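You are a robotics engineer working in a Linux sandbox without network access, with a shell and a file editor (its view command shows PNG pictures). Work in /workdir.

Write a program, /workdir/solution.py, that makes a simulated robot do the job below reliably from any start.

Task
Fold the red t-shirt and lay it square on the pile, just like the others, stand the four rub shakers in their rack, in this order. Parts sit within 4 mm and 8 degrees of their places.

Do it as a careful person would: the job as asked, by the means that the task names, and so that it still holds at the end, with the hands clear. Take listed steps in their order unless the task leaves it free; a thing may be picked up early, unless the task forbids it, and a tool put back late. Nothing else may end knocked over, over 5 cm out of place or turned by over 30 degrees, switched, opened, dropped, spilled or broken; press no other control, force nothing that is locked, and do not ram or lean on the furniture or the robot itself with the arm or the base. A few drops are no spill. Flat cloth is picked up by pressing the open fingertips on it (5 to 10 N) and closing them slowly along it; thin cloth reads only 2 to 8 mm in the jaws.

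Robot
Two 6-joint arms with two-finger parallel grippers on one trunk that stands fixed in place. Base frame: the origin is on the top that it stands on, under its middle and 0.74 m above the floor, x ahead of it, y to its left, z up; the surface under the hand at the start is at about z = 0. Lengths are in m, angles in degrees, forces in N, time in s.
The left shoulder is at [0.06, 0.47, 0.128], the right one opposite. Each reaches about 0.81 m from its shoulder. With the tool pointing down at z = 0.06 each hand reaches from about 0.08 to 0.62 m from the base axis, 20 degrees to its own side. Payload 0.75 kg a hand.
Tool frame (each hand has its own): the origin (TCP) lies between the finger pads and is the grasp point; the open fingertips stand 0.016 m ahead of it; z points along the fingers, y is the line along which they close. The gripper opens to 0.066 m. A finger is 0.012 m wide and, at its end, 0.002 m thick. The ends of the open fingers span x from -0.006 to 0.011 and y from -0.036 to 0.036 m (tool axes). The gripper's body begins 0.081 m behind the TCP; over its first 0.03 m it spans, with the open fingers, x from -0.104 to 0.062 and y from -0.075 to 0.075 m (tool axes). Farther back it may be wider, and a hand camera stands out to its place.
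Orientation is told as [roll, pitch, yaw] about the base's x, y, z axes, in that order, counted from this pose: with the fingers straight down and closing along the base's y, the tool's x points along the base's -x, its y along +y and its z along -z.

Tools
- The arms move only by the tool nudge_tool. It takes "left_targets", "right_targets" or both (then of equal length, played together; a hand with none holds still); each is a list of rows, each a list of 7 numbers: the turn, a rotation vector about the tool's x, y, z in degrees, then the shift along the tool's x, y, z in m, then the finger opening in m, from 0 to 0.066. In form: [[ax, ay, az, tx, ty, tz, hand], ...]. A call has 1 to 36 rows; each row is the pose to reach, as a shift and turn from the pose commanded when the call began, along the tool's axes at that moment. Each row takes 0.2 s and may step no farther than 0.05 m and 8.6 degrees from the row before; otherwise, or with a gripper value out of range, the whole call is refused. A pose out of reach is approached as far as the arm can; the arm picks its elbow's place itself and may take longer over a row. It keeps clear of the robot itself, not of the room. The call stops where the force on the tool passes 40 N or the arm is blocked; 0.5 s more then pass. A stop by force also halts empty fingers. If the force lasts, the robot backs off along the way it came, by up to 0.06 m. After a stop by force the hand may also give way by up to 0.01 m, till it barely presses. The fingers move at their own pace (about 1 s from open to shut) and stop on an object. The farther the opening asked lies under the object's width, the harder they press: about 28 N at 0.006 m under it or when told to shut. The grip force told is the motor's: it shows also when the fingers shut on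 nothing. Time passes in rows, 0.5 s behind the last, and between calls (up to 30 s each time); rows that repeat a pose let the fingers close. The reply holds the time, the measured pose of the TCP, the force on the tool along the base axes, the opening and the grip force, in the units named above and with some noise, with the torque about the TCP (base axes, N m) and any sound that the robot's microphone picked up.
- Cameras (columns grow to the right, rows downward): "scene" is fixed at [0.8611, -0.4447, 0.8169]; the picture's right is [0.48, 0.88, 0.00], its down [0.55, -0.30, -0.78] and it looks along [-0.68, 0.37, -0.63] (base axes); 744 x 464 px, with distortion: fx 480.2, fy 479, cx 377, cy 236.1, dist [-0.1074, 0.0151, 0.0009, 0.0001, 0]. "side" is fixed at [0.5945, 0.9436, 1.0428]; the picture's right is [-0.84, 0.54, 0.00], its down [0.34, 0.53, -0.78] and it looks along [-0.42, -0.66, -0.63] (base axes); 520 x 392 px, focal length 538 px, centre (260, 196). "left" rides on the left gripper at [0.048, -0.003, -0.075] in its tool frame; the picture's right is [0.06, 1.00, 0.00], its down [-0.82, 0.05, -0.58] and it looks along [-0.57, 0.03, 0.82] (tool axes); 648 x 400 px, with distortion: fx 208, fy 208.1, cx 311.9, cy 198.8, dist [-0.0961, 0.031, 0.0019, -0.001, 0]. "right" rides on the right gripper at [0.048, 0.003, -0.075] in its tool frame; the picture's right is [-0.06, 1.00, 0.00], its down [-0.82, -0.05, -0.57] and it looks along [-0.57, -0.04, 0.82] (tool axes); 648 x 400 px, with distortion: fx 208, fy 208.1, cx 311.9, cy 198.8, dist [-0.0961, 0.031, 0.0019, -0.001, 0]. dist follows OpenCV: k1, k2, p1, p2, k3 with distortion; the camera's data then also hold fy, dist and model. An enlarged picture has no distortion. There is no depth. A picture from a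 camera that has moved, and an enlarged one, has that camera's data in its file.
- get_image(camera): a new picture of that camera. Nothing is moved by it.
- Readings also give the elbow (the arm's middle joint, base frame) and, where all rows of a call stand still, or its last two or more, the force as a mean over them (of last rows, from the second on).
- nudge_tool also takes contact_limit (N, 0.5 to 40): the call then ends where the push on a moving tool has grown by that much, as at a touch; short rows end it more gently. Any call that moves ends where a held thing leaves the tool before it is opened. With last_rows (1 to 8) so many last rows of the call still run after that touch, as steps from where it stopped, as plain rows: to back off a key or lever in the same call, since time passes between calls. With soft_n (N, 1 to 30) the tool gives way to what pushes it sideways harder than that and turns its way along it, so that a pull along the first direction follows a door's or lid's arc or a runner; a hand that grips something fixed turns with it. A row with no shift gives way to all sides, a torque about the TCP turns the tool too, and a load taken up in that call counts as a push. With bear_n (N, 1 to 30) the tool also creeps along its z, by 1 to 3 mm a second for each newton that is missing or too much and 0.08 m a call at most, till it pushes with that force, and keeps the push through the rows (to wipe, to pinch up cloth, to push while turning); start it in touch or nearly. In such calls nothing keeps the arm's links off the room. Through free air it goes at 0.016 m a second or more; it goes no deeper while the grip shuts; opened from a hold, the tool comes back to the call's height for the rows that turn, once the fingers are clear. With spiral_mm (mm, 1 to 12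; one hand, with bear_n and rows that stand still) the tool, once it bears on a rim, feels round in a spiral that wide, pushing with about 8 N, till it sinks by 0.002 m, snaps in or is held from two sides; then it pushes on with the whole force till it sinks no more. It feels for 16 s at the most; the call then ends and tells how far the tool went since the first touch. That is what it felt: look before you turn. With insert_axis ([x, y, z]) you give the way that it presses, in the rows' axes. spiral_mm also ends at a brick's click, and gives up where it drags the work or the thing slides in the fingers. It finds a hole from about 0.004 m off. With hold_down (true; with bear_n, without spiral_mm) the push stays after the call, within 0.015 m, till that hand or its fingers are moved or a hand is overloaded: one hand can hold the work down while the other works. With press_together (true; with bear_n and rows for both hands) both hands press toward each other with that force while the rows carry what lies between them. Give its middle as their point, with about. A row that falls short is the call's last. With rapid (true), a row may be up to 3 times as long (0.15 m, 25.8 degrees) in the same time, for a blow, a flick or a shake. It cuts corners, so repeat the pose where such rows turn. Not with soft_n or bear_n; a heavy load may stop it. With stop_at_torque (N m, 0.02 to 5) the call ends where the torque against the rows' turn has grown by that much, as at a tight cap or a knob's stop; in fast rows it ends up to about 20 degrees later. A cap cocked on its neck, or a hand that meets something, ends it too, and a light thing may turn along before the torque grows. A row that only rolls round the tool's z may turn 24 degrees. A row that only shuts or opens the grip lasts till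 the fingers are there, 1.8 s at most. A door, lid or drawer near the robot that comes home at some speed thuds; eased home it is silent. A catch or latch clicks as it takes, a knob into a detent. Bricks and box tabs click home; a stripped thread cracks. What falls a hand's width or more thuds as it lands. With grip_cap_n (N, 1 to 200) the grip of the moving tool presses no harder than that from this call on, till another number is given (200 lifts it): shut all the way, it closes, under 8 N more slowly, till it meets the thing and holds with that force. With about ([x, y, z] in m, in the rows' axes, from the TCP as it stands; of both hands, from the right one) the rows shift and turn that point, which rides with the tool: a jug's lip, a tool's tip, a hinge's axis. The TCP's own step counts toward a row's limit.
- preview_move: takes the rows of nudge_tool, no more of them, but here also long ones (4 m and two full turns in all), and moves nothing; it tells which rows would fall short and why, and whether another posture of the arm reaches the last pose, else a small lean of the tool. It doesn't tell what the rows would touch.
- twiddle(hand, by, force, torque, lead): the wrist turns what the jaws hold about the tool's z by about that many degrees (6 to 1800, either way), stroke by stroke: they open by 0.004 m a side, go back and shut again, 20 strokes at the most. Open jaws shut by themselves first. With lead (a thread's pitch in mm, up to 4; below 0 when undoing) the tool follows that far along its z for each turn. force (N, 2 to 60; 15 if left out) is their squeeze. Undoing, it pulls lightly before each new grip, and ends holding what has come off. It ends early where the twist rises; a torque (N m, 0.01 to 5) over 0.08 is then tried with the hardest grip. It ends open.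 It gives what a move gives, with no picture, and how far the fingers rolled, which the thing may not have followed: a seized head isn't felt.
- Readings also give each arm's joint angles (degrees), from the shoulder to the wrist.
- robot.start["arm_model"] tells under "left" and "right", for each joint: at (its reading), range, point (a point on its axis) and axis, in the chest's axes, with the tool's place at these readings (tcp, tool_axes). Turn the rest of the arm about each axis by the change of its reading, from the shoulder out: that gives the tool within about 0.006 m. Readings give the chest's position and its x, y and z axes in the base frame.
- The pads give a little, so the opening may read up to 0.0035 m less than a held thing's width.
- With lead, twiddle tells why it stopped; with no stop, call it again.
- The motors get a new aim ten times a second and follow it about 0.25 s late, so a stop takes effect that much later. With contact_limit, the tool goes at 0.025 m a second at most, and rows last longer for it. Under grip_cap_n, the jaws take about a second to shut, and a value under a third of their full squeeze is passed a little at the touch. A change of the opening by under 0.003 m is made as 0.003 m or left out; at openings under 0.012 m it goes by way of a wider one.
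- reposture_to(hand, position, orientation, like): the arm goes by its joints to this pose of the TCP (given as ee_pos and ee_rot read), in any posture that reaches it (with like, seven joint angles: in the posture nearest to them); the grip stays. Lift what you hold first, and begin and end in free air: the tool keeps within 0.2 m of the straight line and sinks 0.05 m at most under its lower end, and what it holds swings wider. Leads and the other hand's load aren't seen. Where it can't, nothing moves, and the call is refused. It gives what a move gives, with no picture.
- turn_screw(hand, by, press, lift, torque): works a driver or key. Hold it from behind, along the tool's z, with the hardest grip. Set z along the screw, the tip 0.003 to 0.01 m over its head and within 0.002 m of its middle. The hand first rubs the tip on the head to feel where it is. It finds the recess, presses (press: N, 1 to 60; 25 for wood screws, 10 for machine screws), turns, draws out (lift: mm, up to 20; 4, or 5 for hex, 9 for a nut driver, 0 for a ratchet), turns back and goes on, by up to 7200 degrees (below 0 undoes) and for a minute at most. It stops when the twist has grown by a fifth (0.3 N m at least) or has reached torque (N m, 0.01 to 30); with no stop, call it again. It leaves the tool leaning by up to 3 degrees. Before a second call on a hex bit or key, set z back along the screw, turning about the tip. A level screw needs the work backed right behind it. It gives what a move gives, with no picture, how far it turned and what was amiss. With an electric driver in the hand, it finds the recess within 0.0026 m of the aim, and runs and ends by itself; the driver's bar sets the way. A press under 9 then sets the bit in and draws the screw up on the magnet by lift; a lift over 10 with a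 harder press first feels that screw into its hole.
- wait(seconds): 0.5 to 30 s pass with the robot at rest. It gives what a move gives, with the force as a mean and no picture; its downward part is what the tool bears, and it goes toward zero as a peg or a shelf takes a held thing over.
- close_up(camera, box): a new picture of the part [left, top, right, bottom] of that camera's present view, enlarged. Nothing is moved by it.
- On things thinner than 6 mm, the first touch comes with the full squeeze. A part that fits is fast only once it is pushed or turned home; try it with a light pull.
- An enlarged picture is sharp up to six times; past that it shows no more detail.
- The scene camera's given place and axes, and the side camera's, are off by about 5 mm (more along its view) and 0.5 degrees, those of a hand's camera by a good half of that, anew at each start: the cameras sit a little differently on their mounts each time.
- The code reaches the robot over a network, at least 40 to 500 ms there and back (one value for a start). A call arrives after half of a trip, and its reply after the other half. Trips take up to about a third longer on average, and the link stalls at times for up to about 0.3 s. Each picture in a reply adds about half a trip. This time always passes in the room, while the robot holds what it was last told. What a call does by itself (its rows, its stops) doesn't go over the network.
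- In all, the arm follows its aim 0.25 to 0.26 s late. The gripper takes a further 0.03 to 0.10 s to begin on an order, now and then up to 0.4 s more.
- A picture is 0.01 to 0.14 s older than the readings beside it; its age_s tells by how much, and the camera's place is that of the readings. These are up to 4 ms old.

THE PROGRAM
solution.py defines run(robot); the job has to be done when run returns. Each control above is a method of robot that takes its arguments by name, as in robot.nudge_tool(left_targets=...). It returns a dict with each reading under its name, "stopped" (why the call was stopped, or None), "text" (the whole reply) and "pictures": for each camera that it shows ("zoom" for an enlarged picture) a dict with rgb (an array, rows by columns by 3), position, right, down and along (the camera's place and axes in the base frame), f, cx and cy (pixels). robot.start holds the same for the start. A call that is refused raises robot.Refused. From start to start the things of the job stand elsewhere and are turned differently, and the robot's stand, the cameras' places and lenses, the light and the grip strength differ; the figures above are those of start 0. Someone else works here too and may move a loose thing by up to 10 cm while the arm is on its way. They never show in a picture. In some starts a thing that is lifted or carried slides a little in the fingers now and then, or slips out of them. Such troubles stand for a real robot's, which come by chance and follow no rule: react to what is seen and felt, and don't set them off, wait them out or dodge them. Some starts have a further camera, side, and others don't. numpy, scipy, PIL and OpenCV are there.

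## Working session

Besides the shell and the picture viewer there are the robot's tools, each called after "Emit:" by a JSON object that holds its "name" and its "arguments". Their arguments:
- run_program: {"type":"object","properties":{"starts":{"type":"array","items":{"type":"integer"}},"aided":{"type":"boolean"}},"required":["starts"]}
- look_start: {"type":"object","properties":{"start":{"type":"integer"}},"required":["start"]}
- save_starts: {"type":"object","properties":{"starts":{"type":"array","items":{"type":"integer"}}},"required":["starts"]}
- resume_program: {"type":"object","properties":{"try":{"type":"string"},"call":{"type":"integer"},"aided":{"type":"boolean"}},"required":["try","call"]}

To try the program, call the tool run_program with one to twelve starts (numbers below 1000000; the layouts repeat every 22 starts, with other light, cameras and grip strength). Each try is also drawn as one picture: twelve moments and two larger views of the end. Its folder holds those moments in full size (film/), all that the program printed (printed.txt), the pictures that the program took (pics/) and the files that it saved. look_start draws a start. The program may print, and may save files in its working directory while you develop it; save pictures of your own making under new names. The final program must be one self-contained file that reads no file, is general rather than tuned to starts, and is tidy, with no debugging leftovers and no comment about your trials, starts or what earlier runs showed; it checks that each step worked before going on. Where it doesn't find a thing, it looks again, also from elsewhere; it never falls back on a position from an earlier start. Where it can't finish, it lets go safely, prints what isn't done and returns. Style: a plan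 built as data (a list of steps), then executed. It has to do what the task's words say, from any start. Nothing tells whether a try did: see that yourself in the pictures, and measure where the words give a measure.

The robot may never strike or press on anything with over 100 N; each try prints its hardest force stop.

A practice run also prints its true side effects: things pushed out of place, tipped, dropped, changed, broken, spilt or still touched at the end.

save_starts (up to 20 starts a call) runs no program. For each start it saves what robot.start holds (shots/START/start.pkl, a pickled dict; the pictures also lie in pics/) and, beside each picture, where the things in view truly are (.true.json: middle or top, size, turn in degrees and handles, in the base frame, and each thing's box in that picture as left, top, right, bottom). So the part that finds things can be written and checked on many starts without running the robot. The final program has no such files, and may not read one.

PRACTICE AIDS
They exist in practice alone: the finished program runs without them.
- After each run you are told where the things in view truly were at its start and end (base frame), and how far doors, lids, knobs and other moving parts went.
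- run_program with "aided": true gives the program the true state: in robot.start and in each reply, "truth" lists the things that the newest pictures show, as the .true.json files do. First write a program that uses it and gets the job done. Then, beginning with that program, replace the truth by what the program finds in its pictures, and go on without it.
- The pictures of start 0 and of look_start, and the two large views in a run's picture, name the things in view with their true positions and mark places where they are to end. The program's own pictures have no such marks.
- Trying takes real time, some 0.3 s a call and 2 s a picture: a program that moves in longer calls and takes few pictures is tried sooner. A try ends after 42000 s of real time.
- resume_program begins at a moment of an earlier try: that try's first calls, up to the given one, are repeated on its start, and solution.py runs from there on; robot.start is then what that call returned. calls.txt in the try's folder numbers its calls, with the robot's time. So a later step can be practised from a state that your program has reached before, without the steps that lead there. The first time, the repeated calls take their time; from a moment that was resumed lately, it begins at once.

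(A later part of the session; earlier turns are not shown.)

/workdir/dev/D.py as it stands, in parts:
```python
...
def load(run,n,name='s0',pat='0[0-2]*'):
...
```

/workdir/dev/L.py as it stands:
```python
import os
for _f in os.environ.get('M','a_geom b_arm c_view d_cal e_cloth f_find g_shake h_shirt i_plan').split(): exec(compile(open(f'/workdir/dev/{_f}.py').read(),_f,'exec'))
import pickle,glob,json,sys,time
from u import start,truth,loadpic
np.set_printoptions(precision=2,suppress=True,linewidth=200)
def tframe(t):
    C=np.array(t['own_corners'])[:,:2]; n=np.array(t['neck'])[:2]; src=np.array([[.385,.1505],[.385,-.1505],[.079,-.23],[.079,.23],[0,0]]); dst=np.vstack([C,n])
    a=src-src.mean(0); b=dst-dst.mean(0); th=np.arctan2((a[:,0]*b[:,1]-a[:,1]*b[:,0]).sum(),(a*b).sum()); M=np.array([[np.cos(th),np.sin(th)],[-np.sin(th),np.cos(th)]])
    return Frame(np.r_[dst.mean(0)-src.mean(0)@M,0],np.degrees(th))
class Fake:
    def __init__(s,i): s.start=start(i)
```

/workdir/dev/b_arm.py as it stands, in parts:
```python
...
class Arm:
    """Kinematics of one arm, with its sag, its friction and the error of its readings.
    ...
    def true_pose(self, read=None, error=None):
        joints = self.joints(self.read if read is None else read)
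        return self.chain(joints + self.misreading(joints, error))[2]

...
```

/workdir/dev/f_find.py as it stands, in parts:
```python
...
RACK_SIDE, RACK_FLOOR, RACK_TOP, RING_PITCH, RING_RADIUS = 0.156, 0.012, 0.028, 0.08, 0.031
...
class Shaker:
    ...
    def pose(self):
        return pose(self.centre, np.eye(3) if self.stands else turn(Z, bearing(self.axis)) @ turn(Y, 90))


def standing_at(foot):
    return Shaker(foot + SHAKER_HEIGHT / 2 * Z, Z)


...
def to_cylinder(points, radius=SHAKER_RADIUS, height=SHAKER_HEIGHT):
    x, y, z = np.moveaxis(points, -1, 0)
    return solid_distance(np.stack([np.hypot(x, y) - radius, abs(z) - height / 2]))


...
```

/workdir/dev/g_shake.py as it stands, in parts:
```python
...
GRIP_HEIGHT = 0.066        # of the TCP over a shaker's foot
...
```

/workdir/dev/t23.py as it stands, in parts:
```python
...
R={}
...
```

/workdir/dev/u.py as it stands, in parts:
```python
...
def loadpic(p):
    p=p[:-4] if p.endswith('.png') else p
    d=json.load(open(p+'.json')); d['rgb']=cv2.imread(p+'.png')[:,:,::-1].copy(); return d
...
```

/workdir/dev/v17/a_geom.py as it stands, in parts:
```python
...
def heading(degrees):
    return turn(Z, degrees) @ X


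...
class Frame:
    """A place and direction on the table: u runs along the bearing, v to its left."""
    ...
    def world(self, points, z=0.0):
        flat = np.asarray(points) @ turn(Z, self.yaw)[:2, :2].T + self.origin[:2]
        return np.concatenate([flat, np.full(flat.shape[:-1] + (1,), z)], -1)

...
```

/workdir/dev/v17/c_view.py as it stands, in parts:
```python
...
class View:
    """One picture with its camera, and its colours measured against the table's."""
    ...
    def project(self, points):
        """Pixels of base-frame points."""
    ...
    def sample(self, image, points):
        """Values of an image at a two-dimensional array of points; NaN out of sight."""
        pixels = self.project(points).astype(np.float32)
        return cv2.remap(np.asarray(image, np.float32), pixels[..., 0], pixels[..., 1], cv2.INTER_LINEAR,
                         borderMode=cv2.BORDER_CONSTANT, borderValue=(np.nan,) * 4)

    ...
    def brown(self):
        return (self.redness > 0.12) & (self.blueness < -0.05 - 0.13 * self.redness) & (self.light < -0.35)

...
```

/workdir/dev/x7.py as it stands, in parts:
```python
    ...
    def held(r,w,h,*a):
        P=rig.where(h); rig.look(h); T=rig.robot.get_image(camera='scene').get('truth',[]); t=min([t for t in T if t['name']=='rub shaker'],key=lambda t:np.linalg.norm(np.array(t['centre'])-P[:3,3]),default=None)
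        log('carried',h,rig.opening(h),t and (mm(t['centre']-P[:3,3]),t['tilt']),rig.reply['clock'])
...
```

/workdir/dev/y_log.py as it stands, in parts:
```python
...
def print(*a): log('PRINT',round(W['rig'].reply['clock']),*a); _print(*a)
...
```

```bash
cd /workdir/dev; cat > t31.py <<'E'
from L import *
def arms_of(d):
    arms={}
    for h,v in pickle.load(open(d+'/arms.pkl','rb'))['arms'].items(): a=Arm.__new__(Arm); a.__dict__.update(v); arms[h]=a
    return arms
def pic_at(d,t0,t1):
    "pictures of get_image calls between two times"
    calls=[l.split() for l in open(d+'/calls.txt')]; g=[float(c[1]) for c in calls if len(c)>3 and c[3] in('get_image','close_up')]
    fs=sorted(glob.glob(d+'/pics/*.png')); fs=[f for f in fs if not f.split('/')[-1].startswith('000')]
    assert len(fs)==len(g),(len(fs),len(g))
    return [f for f,t in zip(fs,g) if t0<=t<=t1]
if __name__=='__main__':
    d='/workdir/runs/021_start9'; arms=arms_of(d); fs=pic_at(d,142,156); print(fs)
    v=View(loadpic(fs[-1]),arms['right']); R=Frame(np.array([.355,-.293,0])+.06*heading(50),.4)
    tcp=arms['right'].true_pose(v.told@np.linalg.inv(arms['right'].mount))[:3,3]; print(tcp)
    grid=np.stack(np.meshgrid(*[np.arange(-0.15,0.15,0.008)]*2),-1); P=R.world(grid,RACK_FLOOR)
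    sight=P+np.linspace(0,1,25)[:,None,None,None]*(v.pose[:3,3]-P); held=standing_at(tcp-GRIP_HEIGHT*Z)
    clear=to_cylinder(sight-held.centre).min(0)>.004; beside=abs(grid).max(-1)>RACK_SIDE/2+.012; wood=np.nan_to_num(v.sample(v.brown(),P))
    print(wood[clear&beside].sum(),wood[beside].sum())
    im=v.rgb[...,::-1].copy(); b=im.copy(); b[v.brown()]=(0,255,255)
    for p,c,s in zip(v.project(P.reshape(-1,3)),clear.ravel(),beside.ravel()):
        if s: cv2.circle(im,tuple(int(x) for x in p),1,(0,255,0) if c else (0,0,255),-1)
    d='/workdir/runs/021_start4'; arms=arms_of(d); fs=pic_at(d,187,228); T=[]
    for f in fs:
        c=f.split('_')[-1][:-4]
        if c=='left': continue
        w=View(loadpic(f),arms.get(c)); p=w.project(np.array([.32,-.657,.023])); print(f[-14:],p)
        if 0<p[0]<w.rgb.shape[1] and 0<p[1]<w.rgb.shape[0]: T.append(cv2.resize(cv2.getRectSubPix(w.rgb,(108,100),tuple(map(float,p)))[...,::-1],(216,200)))
    T=(T+[T[0]*0]*6)[:6]
    cv2.imwrite('/tmp/a.png',np.vstack([np.hstack([im,b]),np.hstack(T)]))
E
python3 -W ignore t31.py
```

```text
['/workdir/runs/021_start9/pics/130_right.png', '/workdir/runs/021_start9/pics/134_right.png', '/workdir/runs/021_start9/pics/137_right.png', '/workdir/runs/021_start9/pics/139_right.png', '/workdir/runs/021_start9/pics/140_right.png']
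[ 0.43 -0.29  0.14]
13.180664 18.461914
/162_right.png [-1000. -1000.]
/165_right.png [215.37 137.23]
/168_right.png [190.66 172.22]
/171_right.png [149.71  82.65]
/175_right.png [-1000. -1000.]
/178_right.png [450.65  83.95]
/183_right.png [-1000. -1000.]
/186_right.png [199.37  25.39]
/187_scene.png [ 90.42 297.29]
s/188_side.png [-53.64 475.73]
/190_right.png [32.46 92.08]
/192_right.png [-207.52   53.77]
```

View /tmp/a.png

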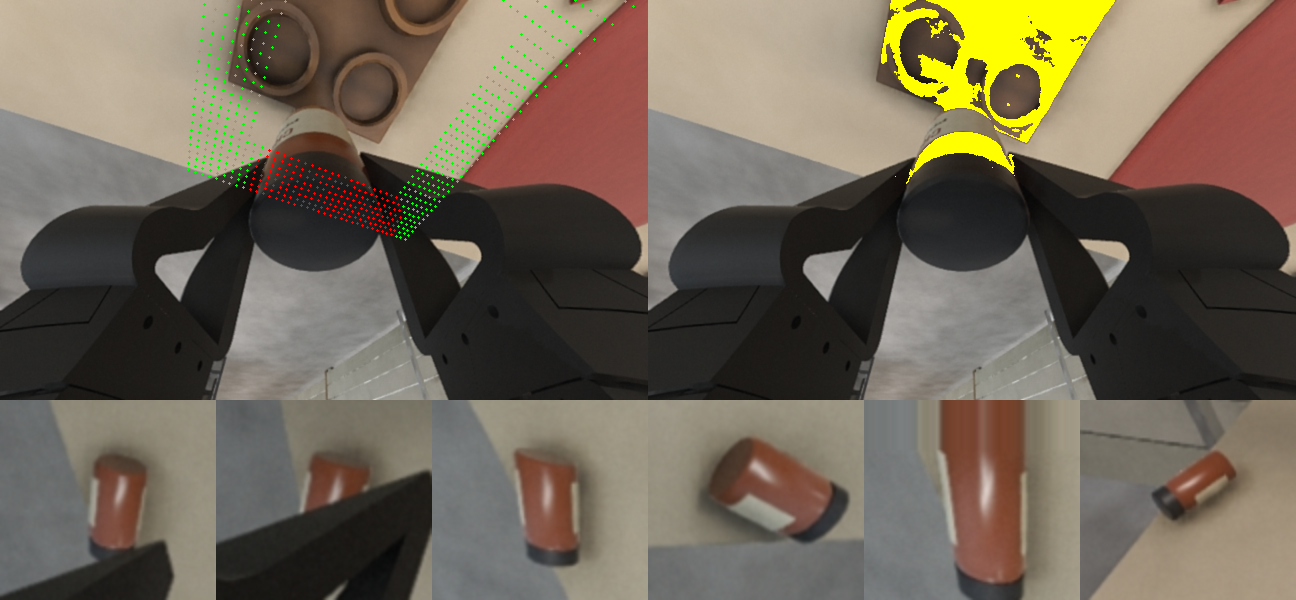

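```bash
cd /workdir/dev; ls; wc -l [a-i]_*.py; cat mkf
```

```text
D.py
L.py
a_geom.py
b_arm.py
c_view.py
cal.py
cs.py
d_cal.py
des.py
e1.py
e2.py
e3.py
e_cloth.py
ed.py
f_find.py
fake.py
fit.pkl
fr.py
g_shake.py
h_shirt.py
i_plan.py
lay.py
lib0.py
mk
mkf
mkr
mm.py
ms.py
old
ov.py
reg.py
reg2.py
reg3.py
sag.py
sh.py
sheet.py
t1.py
t10.py
t11.py
t12.py
t13.py
t14.py
t15.py
t16.py
t17.py
t18.py
t19.py
t2.py
t20.py
t21.py
t22.py
t23.py
t24.py
t25.py
t26.py
t27.py
t28.py
t29.py
t3.py
t30.py
t31.py
t4.py
t5.py
t6.py
t7.py
t8.py
t9.py
u.py
v16
v17
x1.py
x10.py
x11.py
x2.py
x3.py
x4.py
x5.py
x6.py
x7.py
x8.py
x9.py
x_dev.py
y_log.py
z1.py
zs.py
  115 a_geom.py
  314 b_arm.py
  116 c_view.py
  128 d_cal.py
  117 e_cloth.py
  136 f_find.py
  393 g_shake.py
  341 h_shirt.py
   61 i_plan.py
 1721 total
#!/bin/bash
cd /workdir/dev; cat [a-i]_*.py "$@" > ../solution.py; python3 -m py_compile ../solution.py; date
```

```bash
cd /workdir/dev; cat a_*.py b_*.py c_*.py d_*.py
```

```text
"""Fold the t-shirt onto the pile, then stand the four rub shakers in their rack.

Lengths are in metres and angles in degrees, except joint angles, which are in
radians. A pose is a 4x4 matrix in the base frame. A "true" pose is a reading
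corrected by the arm's error model, which is fitted from pictures at the outset.
"""
from dataclasses import dataclass
from functools import partial
from itertools import product
from typing import Callable

import cv2
import numpy as np
from scipy.spatial.transform import Rotation

X, Y, Z = np.eye(3)
HANDS = ("left", "right")
SIDE = {"left": 1, "right": -1}
FINGERS_DOWN = np.diag([-1.0, 1.0, -1.0])
FINGERTIP = 0.016          # the fingertips stand this far ahead of the TCP
WIDE_OPEN = 0.066
TRAVEL_HEIGHT = 0.17       # an empty hand clears everything on the table


class Mishap(Exception):
    """Something is not as expected; a fresh look and another try may put it right."""


# ---------------------------------------------------------------- geometry

def unit(vector):
    return np.asarray(vector, float) / (np.linalg.norm(vector) + 1e-12)


def turn(axis, degrees):
    return Rotation.from_rotvec(np.asarray(axis, float) * np.radians(degrees)).as_matrix()


def turn_between(first, second):
    """Rotation vector, in the first pose's axes, that leads to the second pose."""
    return Rotation.from_matrix(first[:3, :3].T @ second[:3, :3]).as_rotvec(degrees=True)


def heading(degrees):
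    return turn(Z, degrees) @ X


def bearing(vector):
    return float(np.degrees(np.arctan2(vector[1], vector[0])))


def gap(first, second):
    """Distance of two points as seen from above."""
    return float(np.linalg.norm(first[:2] - second[:2]))


def wrap(degrees):
    return (degrees + 180.0) % 360.0 - 180.0


def at_height(point, height):
    return np.array([point[0], point[1], height])


def pose(position, rotation):
    matrix = np.eye(4)
    matrix[:3, :3], matrix[:3, 3] = rotation, position
    return matrix


def shifted(matrix, shift):
    return pose(matrix[:3, 3] + shift, matrix[:3, :3])


def blend(first, second, share):
    rotation = first[:3, :3] @ turn(turn_between(first, second), share)
    return pose(first[:3, 3] + share * (second[:3, 3] - first[:3, 3]), rotation)


def pointing_down(yaw, lean=0.0, toward=0.0):
    """Tool rotation with the fingers leaning from straight down toward a bearing."""
    return turn(heading(toward - 90.0), lean) @ turn(Z, yaw) @ FINGERS_DOWN


def tip_pose(tip, rotation):
    return pose(tip - FINGERTIP * rotation[:, 2], rotation)


def tip_of(matrix):
    return matrix[:3, 3] + FINGERTIP * matrix[:3, 2]


@dataclass
class Frame:
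    """A place and direction on the table: u runs along the bearing, v to its left."""
    origin: np.ndarray
    yaw: float

    def point(self, u, v, z=0.0):
        return at_height(self.origin, z) + turn(Z, self.yaw) @ [u, v, 0.0]

    def local(self, points):
        return (np.asarray(points)[..., :2] - self.origin[:2]) @ turn(Z, self.yaw)[:2, :2]

    def world(self, points, z=0.0):
        flat = np.asarray(points) @ turn(Z, self.yaw)[:2, :2].T + self.origin[:2]
        return np.concatenate([flat, np.full(flat.shape[:-1] + (1,), z)], -1)

    def toward(self, other, share):
        return Frame(self.origin + share * (other.origin - self.origin), self.yaw + share * (other.yaw - self.yaw))

    def is_near(self, other, distance, degrees):
        return gap(self.origin, other.origin) < distance and abs(wrap(self.yaw - other.yaw)) < degrees


# ---------------------------------------------------------------- one arm

class Arm:
    """Kinematics of one arm, with its sag, its friction and the error of its readings.

    The joints are: swing about the vertical, dip of the upper arm, bend of the
    elbow, roll of the forearm, pitch of the wrist and spin of the tool.
    """

    AXES = (Z, Y, Y, X, Y, X)
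    TOOL = np.array([[0.0, 0.0, 1.0], [0.0, 1.0, 0.0], [-1.0, 0.0, 0.0]])
    CLEAR_SIGHT = unit([-0.11, 0.0, 0.99])                    # middle of what the fingers don't hide
    LOWEST = np.radians([-150, -175, 22, -100, 12, -168])
    HIGHEST = np.radians([150, -11, 162, 100, 120, 168])
    SAG = np.radians([0, 0.085, 0.16, 0.9, 0.3, 0])           # per N m of gravity
    FRICTION = np.radians([0.23, 0.42, 0.48, 0.1, 0.1, 0.3])
    LEANS = sorted(range(-15, 50), key=abs)                   # outward, the smallest first
    # Spread of: joint offsets, flex under gravity, camera shift, camera turn.
    ERROR_SPREAD = np.r_[np.radians([1.5, 1.5, 1.5, 3.5, 2.5, 2.5, 0.1, 0.15, 0.6, 0.5]),
                         [0.0022] * 3, np.radians([0.25] * 3)]

    def __init__(self, model, chest):
        points = np.array(model["point"])
        self.shoulder = points[1] + chest
        self.upper = np.linalg.norm(points[3] - points[1])
        self.fore = np.linalg.norm(points[5] - points[3])
        self.hand = np.linalg.norm(np.array(model["tcp"]) - points[5])
        self.error = np.zeros(len(self.ERROR_SPREAD))
        self.mount = None            # told pose of the hand camera in the tool's frame
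        self.read = None             # last reading of the TCP
        self.sent = None             # pose that the motors were last told, in readings' terms
        self.aim = None              # true pose that the arm was last sent to
        self.lag = np.zeros(6)       # side of its friction band that each joint is on
        self.grip = WIDE_OPEN

    def chain(self, joints):
        """Point and axis of each joint, and the pose of the TCP."""
        place, rotation, points, axes = self.shoulder, np.eye(3), [], []
        for axis, angle, link in zip(self.AXES, joints, (0, self.upper, self.fore, 0, 0, self.hand)):
            points.append(place)
            axes.append(rotation @ axis)
            rotation = rotation @ cv2.Rodrigues(axis * angle)[0]
            place = place + link * rotation[:, 0]
        return np.array(points), np.array(axes), pose(place, rotation @ self.TOOL)

    def joints(self, target):
        """Joint angles, elbow up, for a pose; the arm is stretched if it is too far."""
        wrist = target[:3, 3] - self.hand * target[:3, 2] - self.shoulder
        span = np.linalg.norm(wrist)
        cosine = (span ** 2 - self.upper ** 2 - self.fore ** 2) / (2 * self.upper * self.fore)
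        bend = np.arccos(np.clip(cosine, -1, 1))
        swing = np.arctan2(wrist[1], wrist[0])
        dip = -np.arcsin(wrist[2] / span) - np.arctan2(self.fore * np.sin(bend),
                                                        self.upper + self.fore * np.cos(bend))
        forearm = turn(Z, np.degrees(swing)) @ turn(Y, np.degrees(dip + bend))
        rest = forearm.T @ target[:3, :3] @ self.TOOL.T
        return np.array([swing, dip, bend, np.arctan2(rest[1, 0], -rest[2, 0]),
                         np.arccos(np.clip(rest[0, 0], -1, 1)), np.arctan2(rest[0, 1], rest[0, 2])])

    def gravity(self, joints):
        """Rough torque of the arm's weight about each joint."""
        points, axes, tool = self.chain(joints)
        weights = ((7.8, (points[1] + points[2]) / 2, 1), (6.9, (points[2] + points[4]) / 2, 2),
                   (2.0, points[4], 4), (6.9, (tool @ [-0.015, 0, -0.11, 1])[:3], 5))
        torque = np.zeros(6)
        for weight, centre, last in weights:
            lever = centre - points[:last + 1]
            torque[:last + 1] += weight * (lever[:, 0] * axes[:last + 1, 1] - lever[:, 1] * axes[:last + 1, 0])
        return torque

    def misreading(self, joints, error=None):
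        error = self.error if error is None else error
        return error[:6] + np.r_[0, error[6:10], 0] * self.gravity(joints)

    def true_pose(self, read=None, error=None):
        joints = self.joints(self.read if read is None else read)
        return self.chain(joints + self.misreading(joints, error))[2]

    def true_camera(self, told, error=None):
        """True pose of the hand camera, given the pose that came with its picture."""
        error = self.error if error is None else error
        mount = pose(self.mount[:3, 3] + error[10:13], cv2.Rodrigues(error[13:])[0] @ self.mount[:3, :3])
        return self.true_pose(told @ np.linalg.inv(self.mount), error) @ mount

    def motor_joints(self, target):
        """Joint angles that the motors must be told to bring the TCP to a true pose."""
        joints = self.joints(target)
        return joints - self.misreading(joints) - self.SAG * self.gravity(joints)

    def reaches(self, target):
        true, told = self.joints(target), self.motor_joints(target)
        return bool(true[2] > self.LOWEST[2] and (told > self.LOWEST).all() and (told < self.HIGHEST).all())

    def outward(self, point):
        return bearing(point - self.shoulder)

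    def distance(self, point):
        return gap(point, self.shoulder)

    def upright(self, tip, rotation):
        """Fingertip pose, leaning no more than it takes to be within reach."""
        for lean in self.LEANS:
            target = tip_pose(tip, turn(heading(self.outward(tip) - 90.0), lean) @ rotation)
            if self.reaches(target):
                return target
        raise Mishap(f"the place {np.round(tip, 2)} is out of reach")

    def level_jaws(self, tip, rotation):
        """Fingertip pose within reach, leaning only about the line along which the fingers close."""
        way = np.sign(np.cross(rotation[:, 1], rotation[:, 2]) @ heading(self.outward(tip)))
        for lean in self.LEANS:
            target = tip_pose(tip, rotation @ turn(Y, way * lean))
            if self.reaches(target) and self.reaches(shifted(target, 0.02 * Z)):
                return target
        raise Mishap(f"the place {np.round(tip, 2)} is out of reach")

    def viewpoint(self, target, distance, rotation):
        """Pose from which the hand camera sees a point past the fingers, leaning as reach demands."""
        for lean in np.arange(0.0, 60.0, 2.0):
            leaning = turn(heading(self.outward(target) - 90.0), lean) @ rotation
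            place = pose(target - leaning @ (distance * self.CLEAR_SIGHT + self.mount[:3, 3]), leaning)
            if self.reaches(place):
                return place
        raise Mishap(f"the place {np.round(target, 2)} cannot be looked at")


# ---------------------------------------------------------------- the robot

class Rig:
    """The robot's controls, in true base-frame poses."""

    ROWS_PER_CALL = 36
    ROW_TURN = 7.0

    def __init__(self, robot):
        self.robot = robot
        start = robot.start
        self.arms = {hand: Arm(start["arm_model"][hand], np.array(start["chest position"]))
                     for hand in HANDS}
        self.fixed_cameras = [name for name in start["pictures"] if name not in HANDS]
        self.note(start)
        for hand, arm in self.arms.items():
            arm.mount = np.linalg.inv(arm.read) @ View(start["pictures"][hand]).told
            self.resume_from_reading(hand)

    def note(self, reply):
        self.reply = reply
        for hand, arm in self.arms.items():
            rotation = Rotation.from_euler("xyz", reply[hand + "_ee_rot"], degrees=True).as_matrix()
            arm.read = pose(reply[hand + "_ee_pos"], rotation @ FINGERS_DOWN)

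    def opening(self, hand):
        return self.reply[hand + "_gripper_width"]

    def where(self, hand):
        return self.arms[hand].true_pose()

    def nearer_hand(self, point):
        return min(HANDS, key=lambda hand: self.arms[hand].distance(point))

    def look(self, camera):
        picture = self.robot.get_image(camera=camera)["pictures"][camera]
        return View(picture, self.arms.get(camera))

    def play(self, rows, **options):
        """Play rows of (true pose, opening) for each hand; False if the robot stopped early."""
        orders = {hand: self._orders(self.arms[hand], rows[hand]) for hand in rows}
        total = len(next(iter(rows.values())))
        done = 0
        while done < total:
            count = min(self._rows_that_fit(self.arms[hand], orders[hand][done:]) for hand in rows)
            targets = {hand + "_targets": [self._row(self.arms[hand], *order)
                                           for order in orders[hand][done:done + count]] for hand in rows}
            try:
                self.note(self.robot.nudge_tool(**targets, **options))
            except self.robot.Refused as refusal:
                raise Mishap(f"a move was refused: {refusal}") from refusal
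            done += count
            fell_short = any("out of reach" in key for key in self.reply)
            for hand in rows:
                arm = self.arms[hand]
                (arm.sent, arm.grip), arm.aim = orders[hand][done - 1], rows[hand][done - 1][0]
                if self.reply["stopped"] or fell_short:
                    self.resume_from_reading(hand)
            if self.reply["stopped"] or fell_short:
                return False
        return True

    @staticmethod
    def _orders(arm, rows):
        """Motor poses for rows of true poses, each joint led by its friction."""
        orders, before = [], arm.motor_joints(arm.aim)
        for target, grip in rows:
            joints = arm.motor_joints(target)
            arm.lag = np.clip(arm.lag + (joints - before) / np.radians(0.15), -1, 1)
            orders.append((arm.chain(joints + arm.lag * arm.FRICTION)[2], grip))
            before = joints
        return orders

    def _rows_that_fit(self, arm, orders):
        for count, (target, _) in enumerate(orders[:self.ROWS_PER_CALL]):
            if np.linalg.norm(turn_between(arm.sent, target)) > 160:
                return count
        return min(len(orders), self.ROWS_PER_CALL)

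    @staticmethod
    def _row(arm, target, grip):
        shift = arm.sent[:3, :3].T @ (target[:3, 3] - arm.sent[:3, 3])
        return [*turn_between(arm.sent, target).tolist(), *shift.tolist(), float(grip)]

    def resume_from_reading(self, hand):
        """Take the arm's reading as its aim, after the robot has changed the aim by itself."""
        arm = self.arms[hand]
        arm.aim = arm.true_pose()
        arm.sent = arm.chain(arm.motor_joints(arm.aim) + arm.lag * arm.FRICTION)[2]

    def rows(self, start, waypoints, step):
        """Rows for each hand along straight lines through waypoints of (pose, opening)."""
        rows = {hand: [] for hand in waypoints}
        before = dict(start)
        for leg in zip(*waypoints.values()):
            after = dict(zip(waypoints, leg))
            count = max(max(np.linalg.norm(after[hand][0][:3, 3] - before[hand][0][:3, 3]) / step,
                            np.linalg.norm(turn_between(before[hand][0], after[hand][0])) / self.ROW_TURN, 1)
                        for hand in rows)
            for share in np.linspace(0, 1, int(np.ceil(count)) + 1)[1:]:
                for hand in rows:
                    (first, was), (second, grip) = before[hand], after[hand]
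                    rows[hand].append((blend(first, second, share), was + share * (grip - was)))
< truncated lines 345-404 >
...ere(hand)
                self.follow({hand: [shifted(here, (0.02 - here[2, 3]) * Z)]}, step=0.004, contact_limit=7)
            if arm.grip == 0:
                self.resume_from_reading(hand)
                self.set_grip([hand], [WIDE_OPEN])
        self.rest(*HANDS)

    @staticmethod
    def _way_over(arm, target):
        """Poses that rise to a clear height, swing over by the joints and come down to a target."""
        ends = [end if tip_of(end)[2] >= TRAVEL_HEIGHT
                else arm.upright(at_height(tip_of(end), TRAVEL_HEIGHT), end[:3, :3])
                for end in (arm.true_pose(), target)]
        over = np.linspace(*map(arm.joints, ends), 25)
        return [arm.true_pose(), *(arm.chain(joints)[2] for joints in over), target]

    def even_steps(self, path):
        """The same path, in as few poses as the limits of a row allow."""
        effort = np.cumsum([0] + [max(np.linalg.norm(b[:3, 3] - a[:3, 3]) / 0.036,
                                      np.linalg.norm(turn_between(a, b)) / (self.ROW_TURN - 0.3), 1e-6)
                                  for a, b in zip(path, path[1:])])
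        marks = np.interp(np.linspace(0, effort[-1], int(effort[-1]) + 2)[1:], effort, np.arange(len(path)))
        legs = np.minimum(marks.astype(int), len(path) - 2)
        return [blend(path[leg], path[leg + 1], mark - leg) for leg, mark in zip(legs, marks)]


# ---------------------------------------------------------------- pictures

OUT_OF_SIGHT = -1000.0     # pixel coordinate of a point that a camera does not face


class View:
    """One picture with its camera, and its colours measured against the table's."""

    def __init__(self, picture, arm=None):
        self.arm = arm
        self.rgb = np.asarray(picture["rgb"])
        axes = np.array([picture["right"], picture["down"], picture["along"]], float).T
        self.told = pose(picture["position"], Rotation.from_matrix(axes).as_matrix())
        self.focal = np.array([picture["f"], picture.get("fy") or picture["f"]], float)
        self.centre = np.array([picture["cx"], picture["cy"]], float) - 0.5
        self.lens = np.array(picture.get("dist") if picture.get("dist") is not None else np.zeros(5), float)
        self.pose = arm.true_camera(self.told) if arm else self.told
        self.colour = cv2.GaussianBlur(self.rgb.astype(np.float32), (0, 0), 0.8) + 2
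        relative = np.log(self.colour / self._table_colour())
        self.light = relative[..., 1]
        self.redness = relative[..., 0] - relative[..., 1]
        self.blueness = relative[..., 2] - relative[..., 1]
        self.warmth = np.exp(self.light) * (np.exp(self.redness) - 0.75 * np.exp(self.blueness))
        self.kinds = np.stack([self.orange(), self.black(), self.table(), self.red()], -1).astype(np.float32)

    def _table_colour(self):
        """The commonest bright, pale colour where the camera looks at the table's plane."""
        grid = np.stack(np.meshgrid(np.arange(-0.1, 0.5, 0.008), np.arange(-0.7, 0.7, 0.008), [0.0]), -1)
        seen = self.sample(self.colour, grid[:, :, 0]).reshape(-1, 3)
        seen = seen[np.isfinite(seen[:, 0])]
        for pixels in (seen, self.colour.reshape(-1, 3)[::17]):
            pale = pixels[(pixels[:, 0] < 1.28 * pixels[:, 1]) & (pixels[:, 1] > 75)]
            if len(pale) > 30:
                return np.median(pale[pale[:, 1] >= np.percentile(pale[:, 1], 35)], 0)
        return np.array([165.0, 153.0, 132.0], np.float32)

    def project(self, points):
        """Pixels of base-frame points."""
        local = (np.asarray(points) - self.pose[:3, 3]) @ self.pose[:3, :3]
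        x, y = np.moveaxis(local[..., :2] / np.maximum(local[..., 2:], 1e-4), -1, 0)
        k1, k2, p1, p2, k3 = self.lens
        square = np.minimum(x * x + y * y, 5.0)
        radial = 1 + square * (k1 + square * (k2 + square * k3))
        bent = np.stack([x * radial + 2 * p1 * x * y + p2 * (square + 2 * x * x),
                         y * radial + 2 * p2 * x * y + p1 * (square + 2 * y * y)], -1)
        return np.where((square < 5.0)[..., None], bent * self.focal + self.centre, OUT_OF_SIGHT)

    def rays(self, pixels):
        """Directions, in the camera's axes and of depth 1, through pixels."""
        bent = (np.asarray(pixels, float) - self.centre) / self.focal
        k1, k2, p1, p2, k3 = self.lens
        x, y = bent.T
        for _ in range(12):
            square = x * x + y * y
            radial = 1 + square * (k1 + square * (k2 + square * k3))
            x, y = ((bent[:, 0] - 2 * p1 * x * y - p2 * (square + 2 * x * x)) / radial,
                    (bent[:, 1] - 2 * p2 * x * y - p1 * (square + 2 * y * y)) / radial)
        return np.stack([x, y, np.ones(len(x))], -1)

    def on_plane(self, rays, height):
        """Where rays meet a level plane, and at what depth."""
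        directions = rays @ self.pose[:3, :3].T
        depth = (height - self.pose[2, 3]) / np.minimum(directions[:, 2], -0.02)
        return self.pose[:3, 3] + directions * depth[:, None], depth

    def sample(self, image, points):
        """Values of an image at a two-dimensional array of points; NaN out of sight."""
        pixels = self.project(points).astype(np.float32)
        return cv2.remap(np.asarray(image, np.float32), pixels[..., 0], pixels[..., 1], cv2.INTER_LINEAR,
                         borderMode=cv2.BORDER_CONSTANT, borderValue=(np.nan,) * 4)

    def red(self):
        return (self.redness > 0.33) & (self.blueness > -0.13) & (self.colour[..., 0] > 35)

    def cloth(self):
        return self.red() | self.yellow()

    def brown(self):
        return (self.redness > 0.12) & (self.blueness < -0.05 - 0.13 * self.redness) & (self.light < -0.35)

    def orange(self):
        return self.brown() & (self.redness > 0.31)

    def yellow(self):
        return (self.redness > 0.05) & (self.blueness < -0.45) & (self.light > -0.3)

    def dark(self):
        return (self.redness < 0.14) & (self.light < np.where(self.blueness > 0.07, -0.3, -0.6))

    def black(self):
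        """Dark by its own colour, unlike wood in deep shade."""
        return self.dark() & (self.warmth < 0.09)

    def table(self):
        return (abs(self.redness) < 0.14) & (self.blueness > -0.15) & (self.light > -0.55) & ~self.dark()

    def outline(self, inside, contrast, outside):
        """Sub-pixel points where one region borders on another; the contrast is high inside."""
        inside = cv2.morphologyEx(inside.astype(np.uint8), cv2.MORPH_OPEN, np.ones((3, 3)))
        contours = [c[::2, 0] for c in cv2.findContours(inside, cv2.RETR_LIST, cv2.CHAIN_APPROX_NONE)[0]
                    if len(c) > 40]
        if not contours:
            return np.zeros((0, 2))
        points = np.vstack(contours)
        slope = np.gradient(cv2.GaussianBlur(inside.astype(np.float32), (0, 0), 1.5))
        normals = -np.stack([slope[axis][points[:, 1], points[:, 0]] for axis in (1, 0)], -1)
        normals /= np.linalg.norm(normals, axis=1, keepdims=True) + 1e-9
        across = (points[:, None] + np.arange(-4, 4.1, 0.5)[:, None] * normals[:, None]).astype(np.float32)
        profile, within, beyond = (cv2.remap(image.astype(np.float32), across[..., 0], across[..., 1], cv2.INTER_LINEAR)
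                                   for image in (contrast, inside, outside))
        drop = profile[:, :1] - profile[:, -1:]
        edge = 0.5 * np.clip((profile - profile[:, -1:]) / np.maximum(drop, 1e-3), 0, 1).sum(1) - 3.65
        good = (within[:, 0] > 0.9) & (beyond[:, -1] > 0.9) & (drop[:, 0] > 8)
        return (points + edge[:, None] * normals)[good]


# ---------------------------------------------------------------- the flat shirt, and calibration on it

# Half of the garment's pattern: u runs from the back of the neck to the hem, v across.
HALF_PATTERN = np.array([
    (-0.0015, 0.0), (-0.0025, 0.0147), (-0.0047, 0.0263), (-0.0083, 0.0377), (-0.0142, 0.0464),
    (-0.0149, 0.0513), (-0.0049, 0.0619), (0.0204, 0.1221), (0.0315, 0.1486), (0.0527, 0.189),
    (0.0842, 0.2408), (0.1695, 0.1868), (0.152, 0.1505), (0.3861, 0.1497)])
PATTERN = np.vstack([HALF_PATTERN, (HALF_PATTERN * [1, -1])[:0:-1]])
CLOTH_HEIGHT = 0.003


def to_outline(points, corners):
    """Signed distance of points from a polygon (positive outside), and its normals there."""
    sides = np.roll(corners, -1, 0) - corners
    normals = np.stack([-sides[:, 1], sides[:, 0]], -1) / np.linalg.norm(sides, axis=1, keepdims=True)
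    offsets = points[:, None] - corners
    offsets = offsets - np.clip((offsets * sides).sum(2) / (sides ** 2).sum(1), 0, 1)[..., None] * sides
    outward = (offsets * normals).sum(2)
    nearest = (np.linalg.norm(offsets, axis=2) - 1e-6 * abs(outward)).argmin(1)
    each = np.arange(len(points))
    return np.linalg.norm(offsets[each, nearest], axis=1) * np.sign(outward[each, nearest]), normals[nearest]


def rectangle(length, width):
    return np.array([(-1, -1), (-1, 1), (1, 1), (1, -1)]) * [length / 2, width / 2]


def spot(views, colour, corners, height, wanted=lambda points: 1.0, yaw=0.0):
    """Rough frame of a flat thing, by laying its outline over what has its colour; or None."""
    cell = 0.008
    xs, ys = np.arange(-0.1, 0.7, cell), np.arange(-0.7, 0.7, cell)
    grid = np.stack(np.meshgrid(xs, ys, [height], indexing="ij"), -1)[:, :, 0]
    weights = np.array([0.4 if view.arm else 1.0 for view in views])
    votes = sum(np.nan_to_num(view.sample(1.0 * colour(view) - view.table(), grid)) * weight
                for view, weight in zip(views, weights / min(weights.sum(), 1)))
    votes = (np.clip(votes, -1, 1) * wanted(grid)).astype(np.float32)
    span = np.arange(-40, 41) * cell
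    around = np.stack(np.meshgrid(span, span, indexing="ij"), -1)
    middle = (corners.min(0) + corners.max(0)) / 2
    best = (0.0, None)
    for angle in yaw + np.arange(-45.0, 46.0, 3.0):
        distance = to_outline(Frame(np.zeros(3), angle).local(around).reshape(-1, 2) + middle, corners)[0]
        stencil = np.where(distance < 0, 1.0, np.where(distance < 0.04, -1.0, 0.0)).reshape(around.shape[:2])
        match = cv2.filter2D(votes, -1, stencil.astype(np.float32), borderType=cv2.BORDER_CONSTANT)
        row, column = np.unravel_index(match.argmax(), match.shape)
        if match[row, column] / abs(stencil).sum() > best[0]:
            origin = Frame(grid[row, column], angle).point(*-middle)
            best = (match[row, column] / abs(stencil).sum(), Frame(origin, angle))
    return best[1] if best[0] > 0.3 else None


def cloth_rays(view, seeds, hidden=(), ground=View.table):
    """Rays through the points where the piece of cloth that covers some seed points borders on a ground.
    The part of the picture that the hidden points span is left out."""
    cloth = cv2.morphologyEx(view.cloth().astype(np.uint8), cv2.MORPH_OPEN, np.ones((3, 3)))
    span = view.project(np.reshape(hidden, (-1, 3))).astype(np.int32)
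    span = span[span[:, 0] > OUT_OF_SIGHT]
    if len(span):
        cv2.fillConvexPoly(cloth, cv2.convexHull(span), 0)
    pieces = [contour for contour in cv2.findContours(cloth, cv2.RETR_EXTERNAL, cv2.CHAIN_APPROX_SIMPLE)[0]
              if any(cv2.pointPolygonTest(contour, pixel, False) > 0 for pixel in view.project(seeds).tolist())]
    piece = cv2.drawContours(np.zeros_like(cloth), pieces, -1, 1, cv2.FILLED)
    return view.rays(view.outline(piece, view.colour[..., 0] - view.colour[..., 1], ground(view)))


def outline_misfit(view, rays, shirt):
    """Pixel distances of rays from the shirt's pattern, with their slopes in the camera's
    shift and turn and in the shirt's shift and turn."""
    points, depth = view.on_plane(rays, CLOTH_HEIGHT)
    distance, normals = to_outline(shirt.local(points), PATTERN)
    normals = normals @ turn(Z, shirt.yaw)[:2, :2].T
    sight = points - view.pose[:3, 3]
    planes = np.c_[normals, -(sight[:, :2] * normals).sum(1) / sight[:, 2]]
    scale = view.focal[0] / depth / np.linalg.norm((planes @ view.pose[:3, :3])[:, :2], axis=1)
    lever = points - shirt.origin
    by_shirt = -np.c_[normals, lever[:, 0] * normals[:, 1] - lever[:, 1] * normals[:, 0]]
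    misfit = (distance - 0.0012 * abs(planes[:, 2])) * scale
    return misfit, np.c_[planes, np.cross(sight, planes)] * scale[:, None], by_shirt * scale[:, None]


def camera_slopes(view):
    """How a hand camera shifts and turns with each term of its arm's error."""
    slopes = []
    for nudge in np.eye(len(view.arm.error)) * 1e-4:
        moved = view.arm.true_camera(view.told, view.arm.error + nudge)
        spin = Rotation.from_matrix(moved[:3, :3] @ view.pose[:3, :3].T).as_rotvec()
        slopes.append(np.r_[moved[:3, 3] - view.pose[:3, 3], spin] / 1e-4)
    return np.array(slopes).T


def calibrate(arms, views, shirt):
    """Fit both arms' errors and the shirt's frame to the shirt's outline in hand-camera views.

    Returns the frame and, for each arm, the share of outline points that fit.
    """
    size = len(Arm.ERROR_SPREAD)
    prior = np.diag(1 / np.r_[np.tile(Arm.ERROR_SPREAD, len(arms)), 0.05, 0.05, 0.2] ** 2)
    wobble = np.diag(1 / np.r_[[0.0006] * 3, [np.radians(0.12)] * 3] ** 2)
    sightings = []
    for view in views:
        rays = cloth_rays(view, shirt.world(PATTERN * 0.7 + [0.05, 0]))
        points, depth = view.on_plane(rays, CLOTH_HEIGHT)
        near = (to_outline(shirt.local(points), PATTERN)[0] < 0.03 + 0.15 * depth) & (depth < 0.75)
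        sightings.append((view, rays[near], arms.index(view.arm), camera_slopes(view)))
    for reach in (25, 18, 12, 9, 6, 4, 3, 2, 1.5, 1, 1, 1):
        normal = prior.copy()
        pull = prior @ np.r_[np.concatenate([arm.error for arm in arms]), 0, 0, 0]
        fitting = [[] for _ in arms]
        for view, rays, index, slopes in sightings:
            misfit, by_camera, by_shirt = outline_misfit(view, rays, shirt)
            fitting[index].extend(abs(misfit) < 2.5)
            jacobian = np.zeros((len(rays), len(prior)))
            jacobian[:, index * size:(index + 1) * size], jacobian[:, -3:] = by_camera @ slopes, by_shirt
            weight = 0.1 / reach ** 2 / (1 + (misfit / reach) ** 2) ** 2
            # Each view may be off by a little play of its own, which is eliminated here.
            coupling = jacobian.T @ (by_camera * weight[:, None])
            own = coupling @ np.linalg.inv(by_camera.T @ (by_camera * weight[:, None]) + wobble)
            normal += jacobian.T @ (jacobian * weight[:, None]) - own @ coupling.T
            pull += jacobian.T @ (weight * misfit) - own @ by_camera.T @ (weight * misfit)
        change = -np.linalg.solve(normal, pull)
        for index, arm in enumerate(arms):
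            arm.error = arm.error + change[index * size:(index + 1) * size]
        shirt = Frame(shirt.origin + [change[-3], change[-2], 0], shirt.yaw + np.degrees(change[-1]))
        for view in views:
            view.pose = view.arm.true_camera(view.told)
    return shirt, [float(np.mean(fits)) if len(fits) > 200 else 0.0 for fits in fitting]
```

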